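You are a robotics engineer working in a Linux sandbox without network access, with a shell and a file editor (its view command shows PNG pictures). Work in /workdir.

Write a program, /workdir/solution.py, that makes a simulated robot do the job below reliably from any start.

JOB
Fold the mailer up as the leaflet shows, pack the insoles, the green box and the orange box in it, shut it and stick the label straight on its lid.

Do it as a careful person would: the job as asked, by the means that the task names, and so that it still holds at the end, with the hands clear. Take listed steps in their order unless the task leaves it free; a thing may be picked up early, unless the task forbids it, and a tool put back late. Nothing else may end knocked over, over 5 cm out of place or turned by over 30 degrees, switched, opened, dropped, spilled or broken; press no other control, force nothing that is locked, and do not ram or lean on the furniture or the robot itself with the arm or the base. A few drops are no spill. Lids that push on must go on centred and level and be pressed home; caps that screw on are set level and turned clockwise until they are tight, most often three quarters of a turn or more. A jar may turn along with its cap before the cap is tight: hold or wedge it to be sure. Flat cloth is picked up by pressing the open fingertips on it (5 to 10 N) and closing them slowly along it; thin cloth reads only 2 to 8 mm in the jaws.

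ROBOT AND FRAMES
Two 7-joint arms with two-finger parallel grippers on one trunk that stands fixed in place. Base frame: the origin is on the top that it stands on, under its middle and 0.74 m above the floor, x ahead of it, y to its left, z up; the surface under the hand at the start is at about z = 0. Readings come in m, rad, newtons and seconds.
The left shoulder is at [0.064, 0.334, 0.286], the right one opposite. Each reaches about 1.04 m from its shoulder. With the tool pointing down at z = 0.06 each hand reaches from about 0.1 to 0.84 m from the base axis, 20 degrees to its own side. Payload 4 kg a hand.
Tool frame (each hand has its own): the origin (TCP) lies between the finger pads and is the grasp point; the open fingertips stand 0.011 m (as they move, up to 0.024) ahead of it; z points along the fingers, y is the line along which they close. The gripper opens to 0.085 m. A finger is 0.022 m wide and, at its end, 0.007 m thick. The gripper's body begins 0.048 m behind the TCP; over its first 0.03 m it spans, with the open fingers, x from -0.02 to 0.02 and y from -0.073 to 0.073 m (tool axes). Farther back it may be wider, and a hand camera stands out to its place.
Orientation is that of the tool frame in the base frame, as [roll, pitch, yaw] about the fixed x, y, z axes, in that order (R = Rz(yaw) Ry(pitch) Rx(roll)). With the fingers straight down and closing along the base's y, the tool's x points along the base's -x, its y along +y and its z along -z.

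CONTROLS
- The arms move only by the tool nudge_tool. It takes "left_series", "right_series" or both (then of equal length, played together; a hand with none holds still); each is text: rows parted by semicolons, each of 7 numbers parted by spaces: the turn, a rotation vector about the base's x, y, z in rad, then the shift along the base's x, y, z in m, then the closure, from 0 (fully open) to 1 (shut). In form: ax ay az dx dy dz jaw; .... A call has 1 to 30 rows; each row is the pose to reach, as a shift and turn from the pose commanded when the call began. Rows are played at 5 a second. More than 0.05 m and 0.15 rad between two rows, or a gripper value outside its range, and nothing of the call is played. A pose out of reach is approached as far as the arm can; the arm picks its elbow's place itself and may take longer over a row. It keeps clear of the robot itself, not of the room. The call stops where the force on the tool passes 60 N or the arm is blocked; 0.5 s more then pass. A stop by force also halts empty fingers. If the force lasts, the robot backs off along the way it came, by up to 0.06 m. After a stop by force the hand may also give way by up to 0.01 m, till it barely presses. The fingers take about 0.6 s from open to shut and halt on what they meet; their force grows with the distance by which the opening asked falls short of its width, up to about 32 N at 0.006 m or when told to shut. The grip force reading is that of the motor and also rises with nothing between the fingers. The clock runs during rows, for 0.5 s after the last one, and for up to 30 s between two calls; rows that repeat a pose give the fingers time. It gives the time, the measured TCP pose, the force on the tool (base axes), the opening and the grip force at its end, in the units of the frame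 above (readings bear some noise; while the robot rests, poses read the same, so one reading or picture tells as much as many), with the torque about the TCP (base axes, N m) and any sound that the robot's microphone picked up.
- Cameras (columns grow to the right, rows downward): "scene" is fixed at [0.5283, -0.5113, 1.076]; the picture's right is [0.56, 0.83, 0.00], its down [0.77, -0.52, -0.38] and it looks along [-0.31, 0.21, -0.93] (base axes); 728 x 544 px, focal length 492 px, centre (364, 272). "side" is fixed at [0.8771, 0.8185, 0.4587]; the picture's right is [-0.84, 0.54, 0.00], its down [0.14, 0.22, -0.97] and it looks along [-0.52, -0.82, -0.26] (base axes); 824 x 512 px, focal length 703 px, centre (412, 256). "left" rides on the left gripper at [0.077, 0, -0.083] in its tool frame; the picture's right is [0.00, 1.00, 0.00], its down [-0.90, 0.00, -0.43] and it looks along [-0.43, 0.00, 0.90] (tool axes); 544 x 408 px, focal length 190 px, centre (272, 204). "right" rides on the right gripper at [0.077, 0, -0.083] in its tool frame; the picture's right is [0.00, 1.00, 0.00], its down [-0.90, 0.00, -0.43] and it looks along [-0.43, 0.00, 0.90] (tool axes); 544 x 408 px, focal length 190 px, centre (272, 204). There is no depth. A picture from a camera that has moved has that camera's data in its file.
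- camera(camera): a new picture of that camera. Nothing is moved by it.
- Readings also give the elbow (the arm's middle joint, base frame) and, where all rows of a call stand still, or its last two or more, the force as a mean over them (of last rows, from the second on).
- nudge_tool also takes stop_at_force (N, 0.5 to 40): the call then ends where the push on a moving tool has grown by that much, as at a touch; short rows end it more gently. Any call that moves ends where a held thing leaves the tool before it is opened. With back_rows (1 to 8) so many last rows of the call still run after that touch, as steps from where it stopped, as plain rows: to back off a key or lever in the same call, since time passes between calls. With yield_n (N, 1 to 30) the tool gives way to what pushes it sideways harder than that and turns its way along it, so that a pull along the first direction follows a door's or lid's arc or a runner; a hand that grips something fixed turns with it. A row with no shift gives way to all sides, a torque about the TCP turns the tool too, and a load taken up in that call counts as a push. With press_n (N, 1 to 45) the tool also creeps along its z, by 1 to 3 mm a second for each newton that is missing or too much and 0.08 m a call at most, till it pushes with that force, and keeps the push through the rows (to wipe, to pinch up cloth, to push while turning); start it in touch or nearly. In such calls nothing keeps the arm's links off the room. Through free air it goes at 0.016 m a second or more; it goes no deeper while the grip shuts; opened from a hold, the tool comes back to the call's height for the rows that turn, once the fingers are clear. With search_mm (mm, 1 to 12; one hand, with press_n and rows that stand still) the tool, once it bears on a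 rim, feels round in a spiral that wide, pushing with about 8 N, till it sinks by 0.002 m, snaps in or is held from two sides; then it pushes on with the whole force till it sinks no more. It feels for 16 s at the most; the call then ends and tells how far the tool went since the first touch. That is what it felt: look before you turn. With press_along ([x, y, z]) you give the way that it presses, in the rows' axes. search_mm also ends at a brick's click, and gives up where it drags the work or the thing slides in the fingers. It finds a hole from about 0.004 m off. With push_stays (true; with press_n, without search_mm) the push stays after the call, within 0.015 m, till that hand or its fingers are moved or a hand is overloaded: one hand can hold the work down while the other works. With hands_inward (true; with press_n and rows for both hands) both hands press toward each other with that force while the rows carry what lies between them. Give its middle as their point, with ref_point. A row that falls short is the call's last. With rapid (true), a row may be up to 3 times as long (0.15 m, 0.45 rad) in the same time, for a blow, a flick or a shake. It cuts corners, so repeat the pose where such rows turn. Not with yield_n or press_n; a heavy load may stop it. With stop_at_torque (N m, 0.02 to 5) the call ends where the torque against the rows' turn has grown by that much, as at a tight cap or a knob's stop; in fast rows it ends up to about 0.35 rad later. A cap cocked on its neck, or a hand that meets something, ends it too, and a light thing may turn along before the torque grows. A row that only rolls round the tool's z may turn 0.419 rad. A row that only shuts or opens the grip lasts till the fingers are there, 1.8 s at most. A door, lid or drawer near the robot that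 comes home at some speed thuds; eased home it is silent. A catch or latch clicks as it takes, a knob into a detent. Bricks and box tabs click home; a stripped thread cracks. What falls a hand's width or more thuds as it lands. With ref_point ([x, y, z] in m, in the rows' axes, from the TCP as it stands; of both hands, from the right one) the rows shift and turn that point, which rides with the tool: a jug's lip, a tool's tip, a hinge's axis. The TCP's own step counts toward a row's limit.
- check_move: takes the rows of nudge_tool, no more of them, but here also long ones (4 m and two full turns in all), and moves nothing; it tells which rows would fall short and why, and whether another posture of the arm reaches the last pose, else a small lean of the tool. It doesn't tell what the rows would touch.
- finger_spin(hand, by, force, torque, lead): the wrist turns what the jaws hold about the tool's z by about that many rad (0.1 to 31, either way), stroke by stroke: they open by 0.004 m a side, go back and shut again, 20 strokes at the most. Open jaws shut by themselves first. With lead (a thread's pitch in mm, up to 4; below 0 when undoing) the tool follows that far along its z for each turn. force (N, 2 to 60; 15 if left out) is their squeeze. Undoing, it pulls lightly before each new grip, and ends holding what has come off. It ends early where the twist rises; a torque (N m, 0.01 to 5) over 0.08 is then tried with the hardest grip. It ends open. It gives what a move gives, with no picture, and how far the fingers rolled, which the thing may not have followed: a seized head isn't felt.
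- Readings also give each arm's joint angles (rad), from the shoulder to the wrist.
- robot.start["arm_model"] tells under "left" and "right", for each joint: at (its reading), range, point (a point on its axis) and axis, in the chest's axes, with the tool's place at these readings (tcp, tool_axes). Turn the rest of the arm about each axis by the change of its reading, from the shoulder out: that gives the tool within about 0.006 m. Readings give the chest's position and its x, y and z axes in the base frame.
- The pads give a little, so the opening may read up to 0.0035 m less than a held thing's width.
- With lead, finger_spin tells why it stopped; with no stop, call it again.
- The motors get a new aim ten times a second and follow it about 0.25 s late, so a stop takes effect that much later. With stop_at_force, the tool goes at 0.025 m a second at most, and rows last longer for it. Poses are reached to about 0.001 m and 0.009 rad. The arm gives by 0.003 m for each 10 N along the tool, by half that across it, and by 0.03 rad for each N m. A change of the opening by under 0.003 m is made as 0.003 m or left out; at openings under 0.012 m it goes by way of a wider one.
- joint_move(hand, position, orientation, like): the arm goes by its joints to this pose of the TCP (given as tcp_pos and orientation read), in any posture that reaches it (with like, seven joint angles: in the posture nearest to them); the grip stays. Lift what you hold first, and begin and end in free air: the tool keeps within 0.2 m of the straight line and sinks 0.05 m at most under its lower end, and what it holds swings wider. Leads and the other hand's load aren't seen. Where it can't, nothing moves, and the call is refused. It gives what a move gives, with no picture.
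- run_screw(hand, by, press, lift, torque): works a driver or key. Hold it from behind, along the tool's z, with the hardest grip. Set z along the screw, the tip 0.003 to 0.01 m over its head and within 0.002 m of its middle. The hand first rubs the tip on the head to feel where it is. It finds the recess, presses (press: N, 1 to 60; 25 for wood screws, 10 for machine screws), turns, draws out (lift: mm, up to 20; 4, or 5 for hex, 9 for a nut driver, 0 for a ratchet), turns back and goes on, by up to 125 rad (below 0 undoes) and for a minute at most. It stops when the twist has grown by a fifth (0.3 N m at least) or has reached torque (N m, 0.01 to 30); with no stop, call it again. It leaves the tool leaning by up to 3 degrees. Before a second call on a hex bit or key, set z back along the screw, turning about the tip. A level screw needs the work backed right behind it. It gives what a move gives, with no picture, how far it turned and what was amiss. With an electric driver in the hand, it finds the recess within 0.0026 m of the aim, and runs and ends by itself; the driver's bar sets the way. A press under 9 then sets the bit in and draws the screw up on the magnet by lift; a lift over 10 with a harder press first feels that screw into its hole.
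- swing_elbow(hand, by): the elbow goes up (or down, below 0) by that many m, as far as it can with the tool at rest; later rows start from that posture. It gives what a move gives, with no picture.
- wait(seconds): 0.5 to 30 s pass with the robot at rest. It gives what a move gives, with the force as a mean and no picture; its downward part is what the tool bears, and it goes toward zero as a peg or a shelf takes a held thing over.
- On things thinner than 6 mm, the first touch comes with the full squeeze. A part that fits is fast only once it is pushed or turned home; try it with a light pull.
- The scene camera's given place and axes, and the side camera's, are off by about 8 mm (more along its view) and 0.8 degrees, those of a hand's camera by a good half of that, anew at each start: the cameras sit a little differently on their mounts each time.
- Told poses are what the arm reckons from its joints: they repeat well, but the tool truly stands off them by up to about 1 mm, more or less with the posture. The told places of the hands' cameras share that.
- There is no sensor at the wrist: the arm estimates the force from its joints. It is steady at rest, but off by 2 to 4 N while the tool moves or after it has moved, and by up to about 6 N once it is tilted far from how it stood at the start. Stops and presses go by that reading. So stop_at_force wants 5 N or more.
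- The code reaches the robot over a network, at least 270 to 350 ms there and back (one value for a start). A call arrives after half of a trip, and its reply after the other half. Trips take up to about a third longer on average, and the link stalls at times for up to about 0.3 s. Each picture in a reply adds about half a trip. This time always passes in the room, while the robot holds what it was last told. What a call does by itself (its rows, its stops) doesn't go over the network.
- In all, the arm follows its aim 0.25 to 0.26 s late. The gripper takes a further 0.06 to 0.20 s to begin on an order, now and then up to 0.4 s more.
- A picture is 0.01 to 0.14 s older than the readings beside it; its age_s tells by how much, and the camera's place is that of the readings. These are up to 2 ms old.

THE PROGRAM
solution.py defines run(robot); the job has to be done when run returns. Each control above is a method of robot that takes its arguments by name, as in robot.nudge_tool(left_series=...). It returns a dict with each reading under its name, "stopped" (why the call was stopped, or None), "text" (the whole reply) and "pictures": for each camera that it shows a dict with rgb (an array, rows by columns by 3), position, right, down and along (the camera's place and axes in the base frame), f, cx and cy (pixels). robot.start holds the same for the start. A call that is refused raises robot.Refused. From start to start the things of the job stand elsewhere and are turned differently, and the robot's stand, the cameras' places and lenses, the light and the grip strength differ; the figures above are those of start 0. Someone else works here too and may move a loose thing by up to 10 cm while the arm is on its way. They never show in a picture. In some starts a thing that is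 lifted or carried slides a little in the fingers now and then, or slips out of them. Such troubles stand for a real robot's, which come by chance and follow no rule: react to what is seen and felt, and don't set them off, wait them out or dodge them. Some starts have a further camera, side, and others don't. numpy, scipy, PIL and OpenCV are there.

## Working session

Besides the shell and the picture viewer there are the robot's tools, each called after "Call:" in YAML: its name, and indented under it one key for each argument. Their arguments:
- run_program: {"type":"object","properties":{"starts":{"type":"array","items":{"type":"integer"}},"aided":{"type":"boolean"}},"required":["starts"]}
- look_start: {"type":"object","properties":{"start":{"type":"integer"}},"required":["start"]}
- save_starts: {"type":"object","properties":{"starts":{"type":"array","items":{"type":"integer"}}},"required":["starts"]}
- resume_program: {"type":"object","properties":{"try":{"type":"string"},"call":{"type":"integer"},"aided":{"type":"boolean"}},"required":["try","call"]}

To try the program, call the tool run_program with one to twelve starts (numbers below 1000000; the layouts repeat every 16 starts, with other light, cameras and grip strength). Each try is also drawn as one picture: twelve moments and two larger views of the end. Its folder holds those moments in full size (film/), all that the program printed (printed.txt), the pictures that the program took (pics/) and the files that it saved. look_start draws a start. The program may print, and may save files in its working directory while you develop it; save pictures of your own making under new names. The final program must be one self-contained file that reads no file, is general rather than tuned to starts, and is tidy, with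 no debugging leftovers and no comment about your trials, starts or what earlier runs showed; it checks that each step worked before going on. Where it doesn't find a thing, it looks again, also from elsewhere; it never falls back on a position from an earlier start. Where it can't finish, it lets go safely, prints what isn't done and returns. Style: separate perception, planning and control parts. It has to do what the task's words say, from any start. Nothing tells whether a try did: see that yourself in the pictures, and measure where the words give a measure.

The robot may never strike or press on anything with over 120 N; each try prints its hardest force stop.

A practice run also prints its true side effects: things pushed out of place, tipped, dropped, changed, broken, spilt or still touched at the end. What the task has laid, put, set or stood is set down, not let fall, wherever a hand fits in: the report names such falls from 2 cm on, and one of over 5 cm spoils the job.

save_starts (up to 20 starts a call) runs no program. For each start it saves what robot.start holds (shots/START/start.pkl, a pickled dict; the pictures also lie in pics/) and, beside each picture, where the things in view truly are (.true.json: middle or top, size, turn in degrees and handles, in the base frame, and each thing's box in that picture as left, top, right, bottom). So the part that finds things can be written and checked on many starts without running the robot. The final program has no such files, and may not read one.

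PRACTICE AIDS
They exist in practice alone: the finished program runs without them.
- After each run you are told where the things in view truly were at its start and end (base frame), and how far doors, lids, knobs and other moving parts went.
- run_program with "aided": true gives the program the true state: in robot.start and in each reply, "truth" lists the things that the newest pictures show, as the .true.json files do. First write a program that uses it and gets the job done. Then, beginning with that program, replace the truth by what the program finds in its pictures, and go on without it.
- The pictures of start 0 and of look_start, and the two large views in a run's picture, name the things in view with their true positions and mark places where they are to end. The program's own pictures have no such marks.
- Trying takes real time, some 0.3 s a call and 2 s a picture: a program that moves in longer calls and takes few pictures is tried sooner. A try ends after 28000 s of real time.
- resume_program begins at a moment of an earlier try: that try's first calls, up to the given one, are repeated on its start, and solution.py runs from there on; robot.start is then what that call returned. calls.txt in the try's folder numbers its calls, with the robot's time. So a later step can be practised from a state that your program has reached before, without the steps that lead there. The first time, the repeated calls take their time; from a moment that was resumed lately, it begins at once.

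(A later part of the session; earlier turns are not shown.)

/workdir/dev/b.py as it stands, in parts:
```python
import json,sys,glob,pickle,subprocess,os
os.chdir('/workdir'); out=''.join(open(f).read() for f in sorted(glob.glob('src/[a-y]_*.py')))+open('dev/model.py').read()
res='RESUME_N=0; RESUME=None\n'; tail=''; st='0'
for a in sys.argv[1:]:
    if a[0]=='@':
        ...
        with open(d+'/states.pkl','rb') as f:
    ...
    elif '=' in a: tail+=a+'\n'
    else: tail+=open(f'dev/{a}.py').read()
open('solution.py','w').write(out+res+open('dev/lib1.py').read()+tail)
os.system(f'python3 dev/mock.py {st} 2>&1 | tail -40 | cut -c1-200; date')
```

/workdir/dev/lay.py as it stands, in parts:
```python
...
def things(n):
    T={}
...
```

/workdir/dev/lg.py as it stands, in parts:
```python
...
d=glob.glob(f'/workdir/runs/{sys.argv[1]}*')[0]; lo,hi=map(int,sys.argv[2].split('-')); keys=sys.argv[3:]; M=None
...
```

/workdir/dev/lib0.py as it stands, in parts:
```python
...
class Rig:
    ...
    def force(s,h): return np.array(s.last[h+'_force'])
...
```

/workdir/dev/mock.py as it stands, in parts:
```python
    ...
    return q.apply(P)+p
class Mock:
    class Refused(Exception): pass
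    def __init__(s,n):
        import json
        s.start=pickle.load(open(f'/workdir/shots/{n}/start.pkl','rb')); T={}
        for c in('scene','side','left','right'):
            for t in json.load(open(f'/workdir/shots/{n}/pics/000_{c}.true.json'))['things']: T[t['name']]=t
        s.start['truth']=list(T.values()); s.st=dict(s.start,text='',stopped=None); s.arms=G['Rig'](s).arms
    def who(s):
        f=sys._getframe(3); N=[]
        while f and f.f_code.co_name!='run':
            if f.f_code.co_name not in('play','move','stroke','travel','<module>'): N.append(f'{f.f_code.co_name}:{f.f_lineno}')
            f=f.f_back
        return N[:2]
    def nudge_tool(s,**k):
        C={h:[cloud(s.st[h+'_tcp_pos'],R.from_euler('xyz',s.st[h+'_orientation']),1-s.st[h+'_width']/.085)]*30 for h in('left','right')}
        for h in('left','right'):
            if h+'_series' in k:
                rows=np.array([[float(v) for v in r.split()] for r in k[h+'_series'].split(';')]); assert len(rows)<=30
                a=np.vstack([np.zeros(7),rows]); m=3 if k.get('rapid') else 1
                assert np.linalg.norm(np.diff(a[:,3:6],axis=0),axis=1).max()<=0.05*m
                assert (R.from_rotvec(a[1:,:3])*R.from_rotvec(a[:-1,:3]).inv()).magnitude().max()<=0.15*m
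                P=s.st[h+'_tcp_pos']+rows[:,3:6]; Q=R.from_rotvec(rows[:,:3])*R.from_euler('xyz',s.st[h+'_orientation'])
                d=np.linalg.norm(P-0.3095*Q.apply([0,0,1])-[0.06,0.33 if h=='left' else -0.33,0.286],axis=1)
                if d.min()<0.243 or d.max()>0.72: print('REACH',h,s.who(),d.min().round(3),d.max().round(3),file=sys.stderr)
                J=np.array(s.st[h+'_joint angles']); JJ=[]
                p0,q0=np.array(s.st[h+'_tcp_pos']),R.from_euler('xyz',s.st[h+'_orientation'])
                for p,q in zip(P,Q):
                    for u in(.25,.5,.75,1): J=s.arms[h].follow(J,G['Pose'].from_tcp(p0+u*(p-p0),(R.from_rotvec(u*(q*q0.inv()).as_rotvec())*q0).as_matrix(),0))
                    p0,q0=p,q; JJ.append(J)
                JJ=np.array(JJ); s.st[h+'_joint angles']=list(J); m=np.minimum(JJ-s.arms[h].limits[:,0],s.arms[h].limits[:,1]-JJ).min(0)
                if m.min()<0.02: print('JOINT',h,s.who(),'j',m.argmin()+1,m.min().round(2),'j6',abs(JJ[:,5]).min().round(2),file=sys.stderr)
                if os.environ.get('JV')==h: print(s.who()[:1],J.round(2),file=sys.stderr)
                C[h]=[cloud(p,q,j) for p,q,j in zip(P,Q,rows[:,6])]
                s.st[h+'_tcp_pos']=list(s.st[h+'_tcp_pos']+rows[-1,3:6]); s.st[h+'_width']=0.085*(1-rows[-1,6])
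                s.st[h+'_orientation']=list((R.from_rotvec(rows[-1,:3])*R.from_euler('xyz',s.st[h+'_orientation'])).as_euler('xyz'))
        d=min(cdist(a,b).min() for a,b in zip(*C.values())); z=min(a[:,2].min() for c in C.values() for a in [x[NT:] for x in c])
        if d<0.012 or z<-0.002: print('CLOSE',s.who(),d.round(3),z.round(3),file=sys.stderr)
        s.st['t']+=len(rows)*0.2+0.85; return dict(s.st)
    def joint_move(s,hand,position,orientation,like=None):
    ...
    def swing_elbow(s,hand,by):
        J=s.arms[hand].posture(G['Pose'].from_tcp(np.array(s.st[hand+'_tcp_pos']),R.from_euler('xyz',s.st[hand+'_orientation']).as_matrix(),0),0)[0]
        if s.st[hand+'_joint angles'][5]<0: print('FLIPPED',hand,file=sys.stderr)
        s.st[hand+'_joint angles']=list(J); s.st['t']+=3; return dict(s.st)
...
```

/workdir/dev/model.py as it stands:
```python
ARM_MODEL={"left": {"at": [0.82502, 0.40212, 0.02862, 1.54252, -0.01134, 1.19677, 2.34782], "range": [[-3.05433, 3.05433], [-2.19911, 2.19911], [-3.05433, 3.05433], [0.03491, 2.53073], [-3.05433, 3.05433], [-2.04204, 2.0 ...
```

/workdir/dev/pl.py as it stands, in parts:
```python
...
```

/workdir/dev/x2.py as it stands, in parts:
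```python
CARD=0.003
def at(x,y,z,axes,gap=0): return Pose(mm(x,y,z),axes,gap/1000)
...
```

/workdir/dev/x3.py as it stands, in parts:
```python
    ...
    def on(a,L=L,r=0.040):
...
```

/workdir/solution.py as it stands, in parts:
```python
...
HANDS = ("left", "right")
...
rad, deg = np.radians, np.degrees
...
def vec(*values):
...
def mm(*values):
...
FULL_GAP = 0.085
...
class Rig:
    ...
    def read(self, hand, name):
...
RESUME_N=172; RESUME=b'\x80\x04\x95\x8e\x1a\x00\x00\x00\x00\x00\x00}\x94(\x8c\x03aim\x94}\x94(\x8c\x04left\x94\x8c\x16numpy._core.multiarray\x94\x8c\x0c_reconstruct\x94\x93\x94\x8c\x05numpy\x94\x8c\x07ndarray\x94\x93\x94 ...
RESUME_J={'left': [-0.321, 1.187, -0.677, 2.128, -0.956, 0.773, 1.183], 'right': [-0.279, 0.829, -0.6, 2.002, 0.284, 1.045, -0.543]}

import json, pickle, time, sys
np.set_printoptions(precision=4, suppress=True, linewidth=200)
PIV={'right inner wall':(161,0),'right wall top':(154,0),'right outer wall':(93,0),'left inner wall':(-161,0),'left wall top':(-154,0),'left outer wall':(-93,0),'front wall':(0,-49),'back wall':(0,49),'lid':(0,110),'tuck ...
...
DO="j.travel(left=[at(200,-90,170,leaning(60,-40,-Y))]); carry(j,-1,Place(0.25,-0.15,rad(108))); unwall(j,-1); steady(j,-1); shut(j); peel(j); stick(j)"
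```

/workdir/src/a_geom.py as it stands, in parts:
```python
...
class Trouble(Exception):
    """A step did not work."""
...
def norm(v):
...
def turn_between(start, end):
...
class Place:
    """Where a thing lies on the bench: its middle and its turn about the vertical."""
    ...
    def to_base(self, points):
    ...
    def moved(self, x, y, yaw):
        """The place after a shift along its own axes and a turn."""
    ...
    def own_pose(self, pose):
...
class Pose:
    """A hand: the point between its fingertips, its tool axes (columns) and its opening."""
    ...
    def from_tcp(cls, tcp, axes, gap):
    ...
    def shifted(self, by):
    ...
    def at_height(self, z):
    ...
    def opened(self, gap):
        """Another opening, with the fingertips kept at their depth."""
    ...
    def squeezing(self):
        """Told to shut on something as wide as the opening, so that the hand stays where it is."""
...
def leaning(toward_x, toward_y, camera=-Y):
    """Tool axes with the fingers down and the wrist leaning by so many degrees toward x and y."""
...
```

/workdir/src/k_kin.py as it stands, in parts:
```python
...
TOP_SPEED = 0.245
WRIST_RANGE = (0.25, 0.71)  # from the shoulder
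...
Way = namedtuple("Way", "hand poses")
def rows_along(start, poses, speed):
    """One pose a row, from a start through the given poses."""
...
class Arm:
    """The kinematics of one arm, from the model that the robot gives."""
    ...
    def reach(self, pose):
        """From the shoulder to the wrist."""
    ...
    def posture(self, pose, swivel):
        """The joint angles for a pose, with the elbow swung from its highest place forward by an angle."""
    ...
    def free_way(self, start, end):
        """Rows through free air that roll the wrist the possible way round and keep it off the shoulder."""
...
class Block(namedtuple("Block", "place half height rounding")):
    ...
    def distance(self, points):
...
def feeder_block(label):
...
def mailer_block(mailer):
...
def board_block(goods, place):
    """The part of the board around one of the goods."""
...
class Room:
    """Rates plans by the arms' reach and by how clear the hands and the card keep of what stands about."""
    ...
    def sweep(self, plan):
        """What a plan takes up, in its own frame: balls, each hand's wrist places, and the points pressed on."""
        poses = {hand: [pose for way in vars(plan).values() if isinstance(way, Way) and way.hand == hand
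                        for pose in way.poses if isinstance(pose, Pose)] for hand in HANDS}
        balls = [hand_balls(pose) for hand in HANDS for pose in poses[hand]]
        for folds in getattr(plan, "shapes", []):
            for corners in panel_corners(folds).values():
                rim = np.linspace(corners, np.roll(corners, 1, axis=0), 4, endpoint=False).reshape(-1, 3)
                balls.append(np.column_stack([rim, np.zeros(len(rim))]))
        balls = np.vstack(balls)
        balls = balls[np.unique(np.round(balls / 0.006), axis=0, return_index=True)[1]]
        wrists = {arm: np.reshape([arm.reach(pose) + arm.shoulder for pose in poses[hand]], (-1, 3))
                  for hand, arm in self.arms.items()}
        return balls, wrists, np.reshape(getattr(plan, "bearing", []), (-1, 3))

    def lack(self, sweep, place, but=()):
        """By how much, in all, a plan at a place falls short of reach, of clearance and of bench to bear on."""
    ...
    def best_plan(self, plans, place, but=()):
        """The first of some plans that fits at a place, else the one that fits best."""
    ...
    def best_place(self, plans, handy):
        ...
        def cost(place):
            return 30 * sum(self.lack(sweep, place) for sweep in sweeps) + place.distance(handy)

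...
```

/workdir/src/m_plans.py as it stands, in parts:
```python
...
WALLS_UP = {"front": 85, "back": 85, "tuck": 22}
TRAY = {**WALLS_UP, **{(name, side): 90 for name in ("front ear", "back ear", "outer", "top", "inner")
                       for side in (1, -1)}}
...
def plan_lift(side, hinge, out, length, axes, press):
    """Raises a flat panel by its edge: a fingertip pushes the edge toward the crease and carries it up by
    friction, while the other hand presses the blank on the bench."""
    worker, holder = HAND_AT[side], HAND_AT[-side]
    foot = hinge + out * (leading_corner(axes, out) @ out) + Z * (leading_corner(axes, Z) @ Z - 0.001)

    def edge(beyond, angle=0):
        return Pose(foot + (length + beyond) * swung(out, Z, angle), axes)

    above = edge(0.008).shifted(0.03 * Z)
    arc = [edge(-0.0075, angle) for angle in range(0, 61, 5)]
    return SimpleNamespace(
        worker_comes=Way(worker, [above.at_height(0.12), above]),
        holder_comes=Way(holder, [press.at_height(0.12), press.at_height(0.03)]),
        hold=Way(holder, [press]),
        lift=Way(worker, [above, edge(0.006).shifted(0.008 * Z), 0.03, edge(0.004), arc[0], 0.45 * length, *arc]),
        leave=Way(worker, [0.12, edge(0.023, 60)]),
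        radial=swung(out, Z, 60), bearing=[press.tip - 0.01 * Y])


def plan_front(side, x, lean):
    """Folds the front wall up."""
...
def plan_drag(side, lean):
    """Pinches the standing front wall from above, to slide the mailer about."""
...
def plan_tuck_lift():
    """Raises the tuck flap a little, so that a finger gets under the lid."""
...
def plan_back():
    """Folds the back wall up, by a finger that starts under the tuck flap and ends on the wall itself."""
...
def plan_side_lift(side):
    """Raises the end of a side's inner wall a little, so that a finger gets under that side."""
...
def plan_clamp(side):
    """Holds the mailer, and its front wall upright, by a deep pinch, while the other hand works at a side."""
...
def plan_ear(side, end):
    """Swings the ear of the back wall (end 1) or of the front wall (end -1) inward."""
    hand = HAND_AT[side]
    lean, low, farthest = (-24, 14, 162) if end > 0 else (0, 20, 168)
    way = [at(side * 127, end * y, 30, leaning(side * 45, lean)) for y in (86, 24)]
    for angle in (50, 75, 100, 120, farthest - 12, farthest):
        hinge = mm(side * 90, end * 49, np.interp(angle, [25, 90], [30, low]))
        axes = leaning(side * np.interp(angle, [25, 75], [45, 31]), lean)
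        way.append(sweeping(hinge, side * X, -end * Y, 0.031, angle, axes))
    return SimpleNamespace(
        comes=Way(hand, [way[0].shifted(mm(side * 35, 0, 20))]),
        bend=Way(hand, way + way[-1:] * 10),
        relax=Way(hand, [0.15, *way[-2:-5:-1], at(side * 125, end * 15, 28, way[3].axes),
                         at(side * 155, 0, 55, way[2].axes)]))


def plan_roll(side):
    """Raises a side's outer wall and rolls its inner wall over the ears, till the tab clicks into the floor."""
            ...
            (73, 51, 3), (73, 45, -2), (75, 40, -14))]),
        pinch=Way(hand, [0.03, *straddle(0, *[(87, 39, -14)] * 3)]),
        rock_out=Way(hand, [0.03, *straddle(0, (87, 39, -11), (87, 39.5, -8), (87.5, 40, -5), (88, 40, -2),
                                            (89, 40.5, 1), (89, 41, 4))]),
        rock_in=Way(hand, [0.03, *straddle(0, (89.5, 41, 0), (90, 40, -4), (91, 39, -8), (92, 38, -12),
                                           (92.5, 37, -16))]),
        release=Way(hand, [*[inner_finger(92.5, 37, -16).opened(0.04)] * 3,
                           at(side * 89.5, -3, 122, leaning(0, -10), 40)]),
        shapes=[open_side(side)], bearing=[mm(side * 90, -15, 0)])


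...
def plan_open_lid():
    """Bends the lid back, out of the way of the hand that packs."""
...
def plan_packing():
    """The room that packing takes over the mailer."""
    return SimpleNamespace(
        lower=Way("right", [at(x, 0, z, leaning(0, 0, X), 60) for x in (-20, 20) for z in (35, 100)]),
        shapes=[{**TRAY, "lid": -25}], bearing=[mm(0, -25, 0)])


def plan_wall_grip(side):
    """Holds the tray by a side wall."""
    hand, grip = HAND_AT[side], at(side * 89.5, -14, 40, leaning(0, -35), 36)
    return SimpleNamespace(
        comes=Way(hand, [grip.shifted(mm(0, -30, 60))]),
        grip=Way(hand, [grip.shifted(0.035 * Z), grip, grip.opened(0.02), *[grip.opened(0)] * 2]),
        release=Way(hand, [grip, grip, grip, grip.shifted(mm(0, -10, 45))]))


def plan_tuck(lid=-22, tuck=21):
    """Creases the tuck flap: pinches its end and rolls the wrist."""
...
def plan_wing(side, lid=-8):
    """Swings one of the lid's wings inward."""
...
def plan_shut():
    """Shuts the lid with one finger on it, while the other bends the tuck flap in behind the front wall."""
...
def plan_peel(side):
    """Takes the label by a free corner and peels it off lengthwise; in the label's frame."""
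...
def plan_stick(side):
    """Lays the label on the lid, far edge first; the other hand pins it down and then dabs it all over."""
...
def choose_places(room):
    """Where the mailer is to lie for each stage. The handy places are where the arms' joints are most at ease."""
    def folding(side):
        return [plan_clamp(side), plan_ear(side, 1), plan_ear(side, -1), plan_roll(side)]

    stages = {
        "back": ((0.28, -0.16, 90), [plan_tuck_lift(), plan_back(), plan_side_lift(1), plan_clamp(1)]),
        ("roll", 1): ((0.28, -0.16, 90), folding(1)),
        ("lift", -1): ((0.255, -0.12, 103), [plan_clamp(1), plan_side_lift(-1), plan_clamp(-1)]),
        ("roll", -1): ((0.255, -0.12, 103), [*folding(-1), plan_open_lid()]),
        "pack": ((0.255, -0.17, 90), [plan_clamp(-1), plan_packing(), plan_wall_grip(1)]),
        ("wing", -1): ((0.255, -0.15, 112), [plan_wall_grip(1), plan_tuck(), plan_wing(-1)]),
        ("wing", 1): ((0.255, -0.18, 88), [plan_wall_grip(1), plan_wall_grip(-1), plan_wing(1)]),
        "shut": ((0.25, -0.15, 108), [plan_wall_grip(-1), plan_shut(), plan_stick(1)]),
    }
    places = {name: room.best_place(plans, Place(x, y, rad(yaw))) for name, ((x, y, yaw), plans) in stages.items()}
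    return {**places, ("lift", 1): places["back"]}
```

```bash
cd /workdir && python3 - <<'E'
import re
p='src/m_plans.py'; s=open(p).read()
s=s.replace("comes=Way(hand, [way[0].shifted(mm(side * 35, 0, 20))]),","comes=Way(hand, [way[0].shifted(mm(side * 35, 0, 55 if end > 0 else 25))]),")
s=s.replace(", bearing=[mm(0, -25, 0)])",")").replace('"pack": ((0.255, -0.17, 90)','"pack": ((0.255, -0.16, 92)')
open(p,'w').write(s)
p='src/k_kin.py'; s=open(p).read()
s=s.replace("np.zeros(len(rim))","np.full(len(rim), -self.MARGIN / 2)").replace('np.reshape(getattr(plan, "bearing", []), (-1, 3))','np.array([mm(0, -25, 0), *getattr(plan, "bearing", [])])')
open(p,'w').write(s)
E
python3 dev/pl.py 0 1 3 6 7 9 11 12 14 15; python3 dev/pl2.py 0 6
```

```text
0  282,-160, 89| 286,-164, 89| 255,-120,103| 255,-120,103| 255,-160, 92| 255,-150,112| 255,-180, 74| 250,-150,108 6s
1  261,-141, 96!1:12| 262,-218, 90!3:14| 255,-120, 99| 255,-120,102| 255,-160, 92| 255,-150,112| 255,-180, 88| 250,-150,108 7s
3  280,-160, 90| 288,-162, 88| 255,-120,103| 255,-120,103| 255,-160, 92| 255,-150,112| 255,-180, 80| 250,-150,108 7s
6  294,-162, 82| 294,-162, 82| 255,-120,103| 255,-120,105| 255,-160, 92| 255,-150,112| 255,-180, 88| 250,-150,108 8s
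7  280,-160, 90| 288,-219, 82| 255,-120,103| 255,-120,103| 255,-160, 92| 255,-150,112| 255,-180, 74| 250,-150,108 6s
9  282,-160, 85| 309,-161, 78| 255,-120,103| 255,-120,103| 255,-160, 92| 255,-150,112| 255,-180, 67| 250,-150,108 5s
11  282,-160, 85| 290,-178, 89| 255,-120,103| 255,-120,103| 255,-160, 92| 255,-150,112| 262,-202, 88| 250,-150,108 6s
12  282,-160, 89| 298,-163, 80| 255,-120,103| 255,-120,103| 255,-160, 92| 255,-150,112| 255,-180, 73| 250,-150,108 7s
14  280,-160, 90| 297,-163, 81| 255,-120,103| 255,-120,103| 255,-160, 92| 255,-150,112| 255,-180, 74| 250,-150,108 5s
15  254,-146, 91!3:9| 250,-230, 91| 236,-116,103| 241,-122,103| 252,-159, 92| 252,-153,112| 249,-179, 88| 241,-147,107 5s
layout 0 0.339
   280,-160, 90 0.('wing', -1):colR 8; 1.('wing', -1):colR 8; 2.lift:feeder 9 (2, 7)
   280,-160, 90 3.comes:feeder 3 (1, 8); 3.raise_wall:feeder 9 (0, 8)
   255,-180, 88 2.bend:feeder 9 (0, 7)
layout 6 0.35
   280,-160, 90 0.('wing', -1):colR 8; 1.('wing', -1):colR 8; 2.lift:feeder -12 (2, 7)
   280,-160, 90 3.comes:feeder -24 (1, 8); 3.raise_wall:feeder -26 (1, 7)
```

```bash
cd /workdir && python3 - <<'E'
p='src/m_plans.py'; s=open(p).read()
s=s.replace("bearing=[press.tip - 0.01 * Y]","bearing=[press.tip]").replace("bearing=[mm(side * 90, -15, 0)]","bearing=[mm(side * 90, -10, 0)]")
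s=s.replace('''def plan_wall_grip(side):''','''def plan_transfer(arm, goods, source, mailer):
    """The poses, in the base frame, in which one of the goods is taken and then stands on the mailer's floor.
    The hand leans along the thing as little as its reach allows."""
    options = []
    for camera, lean, flip in itertools.product((X, -X), range(-40, 41, 5), (0, np.pi)):
        axes = leaning(lean, 0, camera)
        grip = Pose(vec(goods.grip, 0, 0.005 + 0.4 * abs(axes[2, 0]) * PAD[0]), axes, goods.width)
        take, put = source.carry([grip.shifted(BOARD * Z)])[0], mailer.moved(0, 0, flip).carry([grip])[0]
        nearest = min(norm(arm.reach(pose)) for pose in (take, take.shifted(0.05 * Z), put.shifted(0.03 * Z)))
        rolls = vec(arm.roll(take), arm.roll(put))
        strain = max(0, WRIST_RANGE[0] + 0.005 - nearest) * 1000 + max(0, abs(rolls).max() - 2.7) * 100
        options.append((strain + abs(lean) / 10 + 0.3 * (abs(rolls[0]) + np.ptp(rolls)), take, put))
    return min(options, key=lambda option: option[0])[1:]


def plan_wall_grip(side):''')
open(p,'w').write(s)
p='src/k_kin.py'; s=open(p).read()
s=s.replace("30 * sum(self.lack(sweep, place) for sweep in sweeps)","1000 * sum(self.lack(sweep, place) ** 2 for sweep in sweeps)").replace("mm(0, -25, 0)","mm(0, -15, 0)")
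open(p,'w').write(s)
E
cat > src/p_rig.py <<'E'


# ======================================================================================================
# Control: the arms
# ======================================================================================================

MAX_ROWS = 30


class Rig:
    """Moves the two hands from pose to pose and keeps the newest readings."""

    def __init__(self, robot):
        self.robot = robot
        self.reading = robot.start
        chest = vec(*robot.start["chest position"])
        self.arms = {hand: Arm(robot.start["arm_model"][hand], chest) for hand in HANDS}
        self.aim = {hand: self.pose(hand) for hand in HANDS}
        self.clicks = 0

    def read(self, hand, name):
        return np.array(self.reading[f"{hand}_{name}"], float)

    def pose(self, hand):
        axes = Rotation.from_euler("xyz", self.read(hand, "orientation")).as_matrix()
        return Pose.from_tcp(self.read(hand, "tcp_pos"), axes, min(float(self.read(hand, "width")), FULL_GAP))

    def settle(self, hand):
        """Takes the measured pose for the commanded one: right after a stop, and for a hand in free air."""
        now = self.pose(hand)
        self.aim[hand] = Pose.from_tcp(now.tcp, now.axes, self.aim[hand].gap)

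    def picture(self, camera):
        return self.robot.camera(camera=camera)["pictures"][camera]

    def wait(self, seconds):
        self.reading = self.robot.wait(seconds=seconds)

    def row(self, hand, pose):
        aim = self.aim[hand]
        closure = np.clip(1 - pose.gap / FULL_GAP, 0, 1)
        return " ".join(f"{v:.5f}" for v in (*turn_between(aim.axes, pose.axes), *(pose.tcp - aim.tcp), closure))

    def play(self, rows, **options):
        """Plays lists of poses, one pose a row, and returns why the robot stopped, or None.
        Card that brushes off the fingers stops both hands as if it had been held; they then go on."""
        while any(rows.values()):
            count = min(MAX_ROWS, max(map(len, rows.values())))
            part = {hand: (poses + poses[-1:] * count)[:count] for hand, poses in rows.items() if poses}
            series = {f"{hand}_series": "; ".join(self.row(hand, pose) for pose in poses)
                      for hand, poses in part.items()}
            self.reading = self.robot.nudge_tool(**series, **options)
            self.aim.update({hand: poses[-1] for hand, poses in part.items()})
            self.clicks += "click" in self.reading["text"]
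            stopped = self.reading["stopped"]
            if stopped:
                meant = dict(self.aim)
                for hand in HANDS:
                    self.settle(hand)
                brushed = re.search(r"row (\d+).*left the tool", stopped)
                if not brushed:
                    return stopped
                rows = {hand: rows_along(self.aim[hand], rows.get(hand, [])[int(brushed[1]) - 1:] or [meant[hand]],
                                         TOP_SPEED) for hand in HANDS}
            elif "short by" in self.reading["text"]:
                for hand in part:
                    self.settle(hand)
                return "a pose is out of reach"
            else:
                rows = {hand: poses[count:] for hand, poses in rows.items()}
        return None

    def move(self, hand, poses, speed=0.1):
        """Moves a hand straight from pose to pose."""
        stopped = self.play({hand: rows_along(self.aim[hand], poses, speed)})
        if stopped:
            raise Trouble(stopped)

    def travel(self, **goals):
        """Moves one hand or both through free air."""
        stopped = self.play({hand: [row for start, end in zip([self.aim[hand], *poses], poses)
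                                    for row in self.arms[hand].free_way(start, end)]
                             for hand, poses in goals.items()})
        for hand in goals:
            self.settle(hand)
        if stopped:
            raise Trouble(stopped)

    def repose(self, hand, pose, swivel=0):
        """Goes to a pose by the joints, which also puts the arm into its plain posture."""
        self.reading = self.robot.joint_move(
            hand=hand, position=pose.tcp.tolist(), like=self.arms[hand].posture(pose, swivel).tolist(),
            orientation=Rotation.from_matrix(pose.axes).as_euler("xyz").tolist())
        self.settle(hand)
        if self.reading["stopped"]:
            raise Trouble(self.reading["stopped"])

    def raise_elbow(self, hand):
        self.reading = self.robot.swing_elbow(hand=hand, by=0.3)
        self.settle(hand)
E
cat > src/s_job.py <<'E'


# ======================================================================================================
# Control: the job
# ======================================================================================================

TRIES = 3
SURVEY = {"left": at(340, -20, 290, leaning(10, 0, X), 85), "right": at(350, -480, 290, leaning(10, 0, X), 85)}


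class Job:
    def __init__(self, robot):
        self.rig = Rig(robot)
        self.room = Room(self.rig.arms)
        self.eyes = Eyes(self.rig)
        self.mailer = None
        self.folds = {}
        self.places = {}
        self.found = {}

    # ---- moves in the mailer's frame

    def travel(self, *ways, place=None):
        self.rig.travel(**{way.hand: (place or self.mailer).carry(way.poses) for way in ways})

    def stroke(self, *ways, place=None):
        for way in ways:
            self.rig.move(way.hand, (place or self.mailer).carry(way.poses))

    def repose(self, way, swivel=0, place=None):
        self.rig.repose(way.hand, (place or self.mailer).carry(way.poses)[0], swivel)

    def rise(self, height, *hands):
        goals = {hand: [self.rig.aim[hand].at_height(height)] for hand in hands if self.rig.aim[hand].tip[2] < height}
        self.rig.travel(**goals)

    def locate(self, *hands):
        self.mailer = self.eyes.track_mailer(hands or HANDS, self.mailer, self.folds)

    def hold(self, way, force, slant=-0.5):
        """Presses with a fingertip; the arm's own give makes the force."""
        pose = self.mailer.carry(way.poses)[0]
        touch = pose.shifted((abs(pose.axes[2, 0]) * PAD[0] + 0.001) * Z)
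        press, sink = slant * pose.axes[:, 2] * [1, 1, 0] - Z, force / 3300
        self.rig.move(way.hand, [0.2, touch.shifted(0.012 * Z), 0.04, touch, touch.shifted(sink * press)])
        felt = self.rig.read(way.hand, "force")[2]
        if felt < force - 4:
            self.rig.move(way.hand, [touch.shifted(sink * min(force / max(felt, 1), 2) * press)], 0.04)
        if self.rig.read(way.hand, "force")[2] < force / 2:
            raise Trouble("the finger found nothing to press on")

    def unhold(self, way):
        aim = self.rig.aim[way.hand]
        self.rig.move(way.hand, [aim.shifted(0.025 * Z + 0.011 * aim.axes[:, 2] * [1, 1, 0])], 0.06)
        self.rig.settle(way.hand)

    def crease(self, way):
        """Keeps a panel bent for a while, making up for the arm's give."""
        pose = self.mailer.carry(way.poses)[0]
        self.rig.move(way.hand, [pose.shifted(-0.004 * Z)], 0.05)
        give = self.rig.pose(way.hand).tip[2] - pose.tip[2]
        self.rig.move(way.hand, [pose.shifted(-(0.004 + 1.3 * give) * Z)], 0.05)
        self.rig.wait(6)

    def pinch(self, way, thickness):
        self.stroke(way)
        if abs(self.rig.read(way.hand, "width") - thickness) > 0.6 * thickness:
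            raise Trouble("the fingers missed the card")

    def carry(self, hand, stage, lift=0):
        """Slides the mailer, which a hand holds, to its place for a stage."""
        grip, goal = self.mailer.own_pose(self.rig.aim[hand]), self.places[stage]
        if goal.distance(self.mailer) > 0.008:
            raised = grip.shifted(lift * Z)
            self.rig.move(hand, self.mailer.carry([raised]) + goal.carry([raised, grip]))
            self.mailer = goal

    # ---- the steps

    def survey(self):
        for hand, pose in SURVEY.items():
            self.rig.repose(hand, pose)
        self.mailer, self.found, self.room.bench_front = self.eyes.survey()
        self.room.things["feeder"] = feeder_block(self.found["label"])
        for goods in GOODS:
            self.room.things[goods.name] = board_block(goods, self.found[goods.name])
        self.places = choose_places(self.room)

    def lift_edge(self, plan):
        for _ in range(TRIES):
            self.travel(plan.worker_comes, plan.holder_comes)
            self.locate()
            self.hold(plan.hold, 32)
            self.locate(plan.lift.hand)
            self.stroke(plan.lift)
            pushed = self.rig.read(plan.lift.hand, "force")
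            self.stroke(plan.leave)
            if (pushed - self.rig.read(plan.lift.hand, "force")) @ self.mailer.axes @ plan.radial > 3.5:
                return
            self.unhold(plan.hold)
        raise Trouble("the card's edge did not come up")

    def fold_front(self):
        plan = self.room.best_plan([plan_front(-1, x, lean) for lean in (0, 10) for x in (22, 45)], self.mailer)
        self.lift_edge(plan)
        self.stroke(plan.bend)
        self.crease(plan.crease)
        self.stroke(plan.relax)
        self.unhold(plan.hold)
        self.folds["front"] = 80

    def bring(self, stage):
        """Slides the mailer by its front wall to its place for a stage, unless it lies there."""
        if self.places[stage].distance(self.mailer) > 0.015:
            plan = self.room.best_plan([plan_drag(1, 0)], self.mailer)
            self.rise(0.1, *HANDS)
            self.travel(plan.comes, plan.other_waits)
            self.locate()
            self.pinch(plan.grip, CARD)
            self.carry(plan.grip.hand, stage)
            self.stroke(plan.release)
            self.locate()

    def fold_back(self):
        self.bring("back")
        lift, plan = plan_tuck_lift(), plan_back()
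        self.repose(lift.ready, 0.8)
        self.lift_edge(lift)
        self.folds["tuck"] = 22
        self.unhold(lift.hold)
        self.travel(plan.holder_comes, plan.worker_comes)
        self.locate()
        self.hold(plan.hold, 34)
        self.stroke(plan.bend)
        self.crease(plan.crease)
        self.stroke(plan.relax)
        self.unhold(plan.hold)
        self.folds["back"] = 80
        self.rise(0.09, "right")

    def fold_side(self, side):
        self.bring(("lift", side))
        lift, clamp, roll = plan_side_lift(side), plan_clamp(side), plan_roll(side)
        worker, holder = HAND_AT[side], HAND_AT[-side]
        self.lift_edge(lift)
        self.folds["inner", side] = 22
        self.unhold(lift.hold)
        self.rise(0.1, holder)
        self.travel(clamp.comes, roll.looks)
        for hand in HANDS:
            self.rig.raise_elbow(hand)
        self.locate()
        self.pinch(clamp.grip, CARD)
        self.folds["front"] = 90
        self.carry(holder, ("roll", side), 0.004)
        self.travel(roll.looks)
        self.locate(worker)
        for end in (1, -1):
            ear = plan_ear(side, end)
            self.travel(ear.comes)
            self.stroke(ear.bend, ear.relax)
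            self.folds["back ear" if end > 0 else "front ear", side] = 90
        if side > 0:
            self.travel(roll.goes_behind)
            self.stroke(roll.right_back)
        self.travel(roll.looks)
        self.locate(worker)
        self.travel(roll.comes)
        clicks = self.rig.clicks
        self.stroke(roll.raise_wall, roll.curl, roll.pinch, roll.rock_out, roll.rock_in, roll.release)
        if self.rig.clicks == clicks:
            raise Trouble("the tab did not click home")
        self.folds.update({(name, side): 90 for name in ("outer", "top", "inner")})
        self.travel(roll.looks)
        self.locate(worker)
        if side < 0:
            lid = plan_open_lid()
            self.travel(lid.comes)
            self.stroke(lid.bend)
            self.folds["lid"] = -23
        self.carry(holder, ("lift", -1) if side > 0 else "pack", 0.004)
        self.stroke(clamp.release)
        self.rig.settle(holder)
        self.locate()

    def pack(self, goods):
        rig, hand = self.rig, "right"
        arm = rig.arms[hand]
        take, _ = plan_transfer(arm, goods, self.found[goods.name], self.mailer)
        beside = Pose(self.mailer.to_base(mm(-200, -30, 120)), rig.aim[hand].axes, FULL_GAP)
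        rig.travel(**{hand: [beside, take.at_height(0.09).opened(FULL_GAP)]})
        self.found[goods.name] = self.eyes.track_goods(hand, goods, self.found[goods.name])
        take, put = plan_transfer(arm, goods, self.found[goods.name], self.mailer)
        put, ajar = self.mailer.own_pose(put), take.opened(goods.width + 0.014)
        rig.travel(**{hand: [ajar.shifted(0.025 * Z)]})
        self.eyes.track_goods(hand, goods, self.found[goods.name])
        rig.move(hand, [ajar, take.opened(goods.width + 0.003), take.squeezing()], 0.06)
        width = float(rig.read(hand, "width"))
        if width < 0.015:
            raise Trouble("the fingers missed it")
        take, put = take.opened(width).squeezing(), put.opened(width).squeezing()
        rig.move(hand, [take.at_height(0.1)], 0.12)
        self.travel(Way(hand, [put.at_height(0.1).shifted(mm(-200, -15, 0)), put.at_height(0.1)]))
        self.locate(hand)
        self.stroke(Way(hand, [put.at_height(0.09), put.at_height(0.065)]))
        low = self.mailer.carry([put.shifted((0.029 if goods is GOODS[0] else 0.035) * Z)])
        rig.play({hand: rows_along(rig.aim[hand], low, 0.025)}, stop_at_force=6)
        rig.settle(hand)
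        loose = Pose.from_tcp(rig.aim[hand].tcp, low[0].axes, goods.free)
        clear = loose.shifted(0.02 * Z).opened(goods.free + 0.008)
        rig.move(hand, [loose, loose, loose, 0.04, clear, 0.2, clear.at_height(0.11)])
        self.locate(hand)

    def fold_flaps(self):
        for side in (-1, 1):
            wall, wing = plan_wall_grip(-side), plan_wing(side)
            self.travel(wall.comes)
            self.locate(wall.grip.hand)
            self.pinch(wall.grip, 0.010)
            self.carry(wall.grip.hand, ("wing", side))
            if side < 0:
                tuck = plan_tuck()
                self.travel(tuck.comes)
                self.rig.raise_elbow("right")
                self.locate()
                self.pinch(tuck.grip, CARD)
                self.stroke(tuck.bend)
                self.rig.wait(4)
                self.stroke(tuck.relax, tuck.release)
                self.folds.update(lid=-8, tuck=80)
            self.travel(wing.comes)
            self.locate()
            self.stroke(wing.bend)
            self.rig.wait(3)
            self.stroke(wing.relax)
            self.folds["wing", side] = 92
            self.locate()
            self.carry(wall.grip.hand, ("wing", 1) if side < 0 else "shut")
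            self.stroke(wall.release)

    def shut(self):
        plan = plan_shut()
        self.travel(plan.holder_comes, plan.worker_comes)
        self.repose(plan.ready, 0.3)
        self.locate()
        self.hold(plan.hold, 25, slant=0.5)
        self.locate()
        self.stroke(plan.catch, plan.guide, plan.press_home, plan.leave)
        self.folds.update(lid=90, tuck=90)
        self.rig.move("right", [self.rig.aim["right"].shifted(0.03 * Z)])
        self.travel(Way("right", [at(-150, 0, 130, leaning(-20, -10, -X), 85)]))
        self.locate()

    def stick_label(self):
        self.room.things["mailer"] = mailer_block(self.mailer)
        label = self.found["label"]
        peel = self.room.best_plan([plan_peel(1)], label, but=["feeder"])
        self.rig.travel(left=[self.rig.aim["left"].at_height(0.2).shifted(0.1 * Y)])
        self.repose(peel.ready, place=label)
        label = self.eyes.track_label("left", label)
        self.travel(peel.comes, place=label)
        label = self.eyes.track_label("left", label)
        self.stroke(peel.grip, peel.peel, place=label)
        self.eyes.track_label("left", label)
        plan = plan_stick(peel.side)
        self.travel(plan.other_looks)
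        self.locate("right")
        self.travel(plan.comes)
        for hand in HANDS:
            self.eyes.track_label(hand, label)
        self.stroke(plan.lay)
        for hand in HANDS:
            self.eyes.track_label(hand, label)
        self.stroke(plan.pin, plan.release, plan.dab)
        self.travel(plan.inspect)
        self.locate()

    def steps(self):
        return [("look at the bench", self.survey),
                ("fold the front wall up", self.fold_front),
                ("fold the back wall up", self.fold_back),
                *[(f"fold the {HAND_AT[side]} side in", lambda side=side: self.fold_side(side)) for side in (1, -1)],
                *[(f"pack the {goods.name}", lambda goods=goods: self.pack(goods)) for goods in GOODS],
                ("fold the lid's flaps in", self.fold_flaps),
                ("shut the lid", self.shut),
                ("stick the label on", self.stick_label)]
E
cat > dev/lib2.py <<'E'

import json, pickle, time, sys, traceback
np.set_printoptions(precision=4, suppress=True, linewidth=200)
PIV={'right inner wall':(161,0),'right wall top':(154,0),'right outer wall':(93,0),'left inner wall':(-161,0),'left wall top':(-154,0),'left outer wall':(-93,0),'front wall':(0,-49),'back wall':(0,49),'lid':(0,110),'tuck flap':(0,205),'right front ear':(90,-80),'right back ear':(90,80),'left front ear':(-90,-80),'left back ear':(-90,80)}
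ABBR={'front wall':'F','back wall':'B','lid':'L','tuck flap':'K'}
for _s,_a in(('right','+'),('left','-')):
    ABBR.update({f'{_s} front ear':'Ef'+_a,f'{_s} back ear':'Eb'+_a,f'{_s} outer wall':'O'+_a,f'{_s} wall top':'T'+_a,f'{_s} inner wall':'I'+_a,f'{_s} lid wing':'W'+_a})
def freeze(v):
    if isinstance(v,Place): return ('#P',*v.origin[:2],v.yaw)
    if isinstance(v,Pose): return ('#O',v.tip,v.axes,v.gap)
    if isinstance(v,Block): return ('#B',*map(freeze,v))
    if isinstance(v,dict): return {k:freeze(x) for k,x in v.items()}
    return v
def thaw(v):
    if isinstance(v,tuple) and v and isinstance(v[0],str) and v[0][0]=='#': return {'#P':Place,'#O':Pose,'#B':Block}[v[0]](*map(thaw,v[1:]))
    if isinstance(v,dict): return {k:thaw(x) for k,x in v.items()}
    return v
def where():
    fr=sys._getframe(2); N=[]; W=None; nm=None
    while fr and fr.f_code.co_name!='run':
        L=fr.f_locals
        if W is None: W=L.get('way') if isinstance(L.get('way'),Way) else (L['ways'][0] if isinstance(L.get('ways'),tuple) and L['ways'] else None)
        if W is not None and nm is None:
            for k,v in L.items():
                if isinstance(v,SimpleNamespace):
                    for a,b in vars(v).items():
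                        if b is W: nm=(k+'.' if k!='plan' else '')+a
        if type(L.get('self')).__name__ in('Job','DevJob') and fr.f_code.co_name not in('stroke','travel','locate','<lambda>','pinch','repose','approach'): N.append(fr.f_code.co_name)
        fr=fr.f_back
    return (N[0] if N else '')+(':'+nm if nm else '')
class Spy:
    """wraps robot: keeps truth, logs"""
    def __init__(s,robot):
        s.r=robot; s.mock=type(robot).__name__=='Mock'; s.truth={}; s.Refused=robot.Refused; s.n=RESUME_N; s.fresh=set(); s.job=None; s.state=pickle.loads(RESUME) if RESUME else None; s.tag=''; s.npic=0
        st=dict(robot.start)
        if 'left_width' not in st: st.update(robot.wait(seconds=0.5)); s.n+=1
        st.setdefault('arm_model',ARM_MODEL); s.start=st; s.note(st,'start')
    def note(s,rep,name):
        if 'left_width' in rep: s.last=rep
        T=rep.get('truth') or []
        if isinstance(T,dict): T=T.get('things',[])
        if T: s.fresh={t['name'] for t in T}
        for t in T: s.truth[t['name']]=t
        with open('log.jsonl','a') as f: f.write(json.dumps(dict({k:v for k,v in rep.items() if k not in('pictures','arm_model')},call=name,n=s.n,tag=s.tag),default=str)+'\n')
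        if name!='start':
            if rep.get('stopped'): print('  STOP',s.n,s.tag,rep['stopped'][11:90])
            for line in rep.get('text','').split('\n'):
                if any(w in line.lower() for w in(' short','thud')): print('  TXT',s.n,s.tag,line[:200])
    def __getattr__(s,name):
        f=getattr(s.r,name)
        def call(**k):
            s.save()
            if name!='camera': s.tag=where()
            s.n+=1
            try: rep=f(**k)
            except s.Refused as e: print('  REFUSED',s.n,s.tag,str(e)[:200]); raise
            s.note(rep,name); s.npic+=name=='camera'
            return rep
        return call
    def attach(s,job):
        s.job=job; rig=job.rig
        if s.state:
            S=thaw(s.state['job']); rig.aim=S['aim']; vars(job).update(S['job']); vars(job.room).update(S['room']); vars(job.eyes).update(S['eyes'])
            if s.mock:
                for h,a in rig.aim.items(): s.r.st.update({h+'_tcp_pos':list(a.tcp),h+'_orientation':list(Rotation.from_matrix(a.axes).as_euler('xyz')),h+'_width':a.gap,h+'_joint angles':RESUME_J[h]})
                s.r.st['truth']=list(s.state['truth'].values()); s.truth={}; s.fresh=set()
            s.truth={**s.state['truth'],**s.truth}
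    def save(s):
        j=s.job
        if j and not s.mock:
            own=lambda o:{k:v for k,v in vars(o).items() if k not in('rig','room','eyes','arms','robot','spy')}
            with open('states.pkl','ab') as f: pickle.dump((s.n,dict(truth=s.truth,job=freeze(dict(aim=j.rig.aim,job=own(j),room=own(j.room),eyes=own(j.eyes))))),f)
    def place(s):
        m=s.truth['mailer']; A=[(0,0)];B=[m['centre'][:2]]
        for n,p in PIV.items():
            t=s.truth.get('mailer '+n)
            if t and t['name'] in s.fresh and abs(t['pivot'][2]-0.002)<0.004: A.append(vec(*p)/1000);B.append(t['pivot'][:2])
        if len(A)<4: return Place(*m['centre'][:2],rad(m['yaw']))
        A=np.array(A,float)@[1,1j];B=np.array(B)@[1,1j]
        a=np.angle(((B-B.mean())*np.conj(A-A.mean())).sum()); c=B.mean()-A.mean()*np.exp(1j*a)
        return Place(c.real,c.imag,a)
    def of(s,name): t=s.truth[name]; return Place(*t['centre'][:2],rad(t['yaw']))
    def see(s,name):
        for cam in('side','scene'):
            if name in s.fresh and (name!='mailer' or sum(n.startswith('mailer') for n in s.fresh)>9): break
            try: s.camera(camera=cam)
            except s.Refused: pass
    def brief(s):
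        m=s.truth.get('mailer')
        return f"[{s.n}] t{s.last['t']:.0f} "+("M(%.0f,%.0f,%.0f) "%(*np.array(m['centre'][:2])*1000,m['yaw'])+' '.join(f"{a}{s.truth['mailer '+n]['now']:.0f}" for n,a in ABBR.items() if abs(s.truth.get('mailer '+n,{}).get('now',0))>2) if m else '')
E
cat > dev/stub.py <<'E'
class Eyes:
    def __init__(self,rig): self.rig=rig; self.spy=rig.robot
    def shoot(self,kind,cams,name,**extra):
        s=self.spy; pics={}
        for c in cams: pics[c]=s.npic; self.rig.picture(c)
        s.see(name)
        if not s.mock:
            with open('looks.pkl','ab') as f: pickle.dump(dict(kind=kind,n=s.n,tag=s.tag,pics=pics,truth=s.truth,fresh=s.fresh,place=freeze(s.place()),hands=freeze({h:self.rig.pose(h) for h in HANDS}),joints={h:self.rig.read(h,'joint angles') for h in HANDS},**freeze(extra)),f)
    def survey(self):
        self.shoot('survey',('left','right','scene'),'mailer'); s=self.spy; M=s.place()
        return M,{n:s.of(n) for n in('label',*[g.name for g in GOODS])},0.305 if M.origin[0]<0.16 else 0.36
    def track_mailer(self,hands,place,folds):
        self.shoot('mailer',hands,'mailer',prior=place,folds=folds); return place if self.spy.mock else self.spy.place()
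    def track_goods(self,hand,goods,place):
        self.shoot(goods.name,[hand],goods.name,prior=place); return self.spy.of(goods.name)
    def track_label(self,hand,place):
        self.shoot('label',[hand],'label',prior=place); return self.spy.of('label')
FROM,TO=0,99; DO=None
def run(robot):
    s=Spy(robot); j=Job(s); s.attach(j)
    try:
        if DO: exec(DO)
        for k,(name,step) in list(enumerate(j.steps()))[FROM:TO+1]:
            step(); print(f'{k}:{s.n}',end=' ')
    except (Trouble,s.Refused) as e: print('TROUBLE',s.tag,e,file=sys.stderr if s.mock else sys.stdout)
    s.save(); print(s.brief())
E
python3 - <<'E'
s=open('dev/b.py').read().replace('lib1','lib2').replace("else: tail+=open","elif a.isdigit(): st=a\n    else: tail+=open")
open('dev/b.py','w').write(s)
s=open('dev/mock.py').read()
old=open('old/src1/b_kin.py').read()
kin='''
def turn(axis,a): return R.from_rotvec(axis*a).as_matrix()
class Kin:
    def __init__(self,model,chest):
        self.limits=np.array(model["range"]); self.zero=np.array(model["at"]); self.points=np.array(model["point"])+chest
        self.axes=np.array([a/np.linalg.norm(a) for a in np.array(model["axis"])]); self.tcp=np.array(model["tcp"])+chest; self.tool=R.from_matrix(np.array(model["tool_axes"]).T).as_matrix()
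    def forward(self,joints):
        axes,shift,points,directions=np.eye(3),np.zeros(3),[],[]
        for point,axis,angle in zip(self.points,self.axes,joints-self.zero):
            points.append(axes@point+shift); directions.append(axes@axis); axes=axes@G['turn'](axis,angle); shift=points[-1]-axes@point
        return axes@self.tcp+shift,axes@self.tool,np.array(points),np.array(directions)
    def follow(self,joints,pose):
        for _ in range(2):
            tcp,tool,points,axes=self.forward(joints); J=np.vstack([np.cross(axes,tcp-points).T,axes.T])
            joints=joints+J.T@np.linalg.solve(J@J.T+1e-4*np.eye(6),np.concatenate([pose.tcp-tcp,G['turn_between'](tool,pose.axes)]))
        return joints
'''
s=s.replace("class Mock:",kin+"class Mock:").replace("s.arms=G['Rig'](s).arms","s.A=G['Rig'](s).arms; s.arms={h:Kin(s.start['arm_model'][h],np.array(s.start['chest position'])) for h in s.A}")
s=s.replace("J=s.arms[hand].posture(","J=s.A[hand].posture(").replace("as_matrix(),0),0)[0]","as_matrix(),0),0)")
s=s.replace("        f=sys._getframe(3); N=[]\n","        return G['where']()\n        f=sys._getframe(3); N=[]\n").replace("s.who()[:1]","s.who()")
s=s.replace("        s.st['t']+=len(rows)*0.2+0.85; return dict(s.st)","""        s.st['t']+=len(rows)*0.2+0.85; w=s.who(); out=dict(s.st,text='click' if 'rock_in' in w else '')
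        for h in('left','right'):
            if h+'_series' in k:
                if w.startswith('hold') or 'crease' in w: out[h+'_force']=[0,0,32]
                if w.endswith(':lift'): out[h+'_force']=[0,0,12]
                if s.st[h+'_width']<1e-4: out[h+'_width']=.01 if 'wall.grip' in w or 'rock' in w else 0.0005 if 'peel' in w else .003 if w.endswith('grip') else .05 if w.startswith(('pack','take')) else 0
                P=s.arms[h].forward(np.array(s.st[h+'_joint angles']))[2]; d=np.linalg.norm(np.linspace(P[3],P[5],20)[:,:2],axis=1).min()
                if d<0.075: print('POLE',h,w,d.round(3),file=sys.stderr)
        return out""")
s=s.replace("for u in(.25,.5,.75,1)","for u in(.5,1)")
s=s.replace("        s.start['truth']=list(T.values());","        for k,y in(('insoles',-.5),('green box',-.58),('orange box',-.66)): T.setdefault(k,dict(name=k,centre=[.2,y,0],yaw=0))\n        s.start['truth']=list(T.values());")
open('dev/mock.py','w').write(s)
E
time python3 dev/b.py stub
```

```text
CLOSE lift_edge:lift 0.008 0.011
CLOSE fold_side:clamp.comes 0.011 0.101
CLOSE fold_side:clamp.comes 0.011 0.101
FLIPPED left
CLOSE fold_side:clamp.release 0.004 0.034
CLOSE pack 0.003 0.126
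CLOSE pack 0.005 0.103
CLOSE pack 0.004 0.069
CLOSE pack 0.004 0.072
CLOSE pack 0.004 0.126
CLOSE pack 0.004 0.126
CLOSE pack 0.004 0.101
CLOSE pack 0.003 0.073
CLOSE pack 0.003 0.078
CLOSE pack 0.003 0.126
CLOSE pack 0.004 0.126
CLOSE pack 0.004 0.101
CLOSE pack 0.003 0.073
CLOSE pack 0.003 0.077
CLOSE fold_flaps:wall.comes 0.003 0.12
CLOSE fold_flaps:wall.grip 0.008 0.06
JOINT right fold_flaps:tuck.comes j 6 -0.19 j6 0.79
CLOSE fold_flaps:tuck.comes 0.008 0.06
JOINT left stick_label:peel.peel j 6 0.0 j6 1.75
JOINT left stick_label:comes j 6 0.01 j6 1.66
mock ok, t 472
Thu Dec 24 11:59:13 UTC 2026
real	0m12.175s
user	0m12.084s
sys	0m0.188s
```

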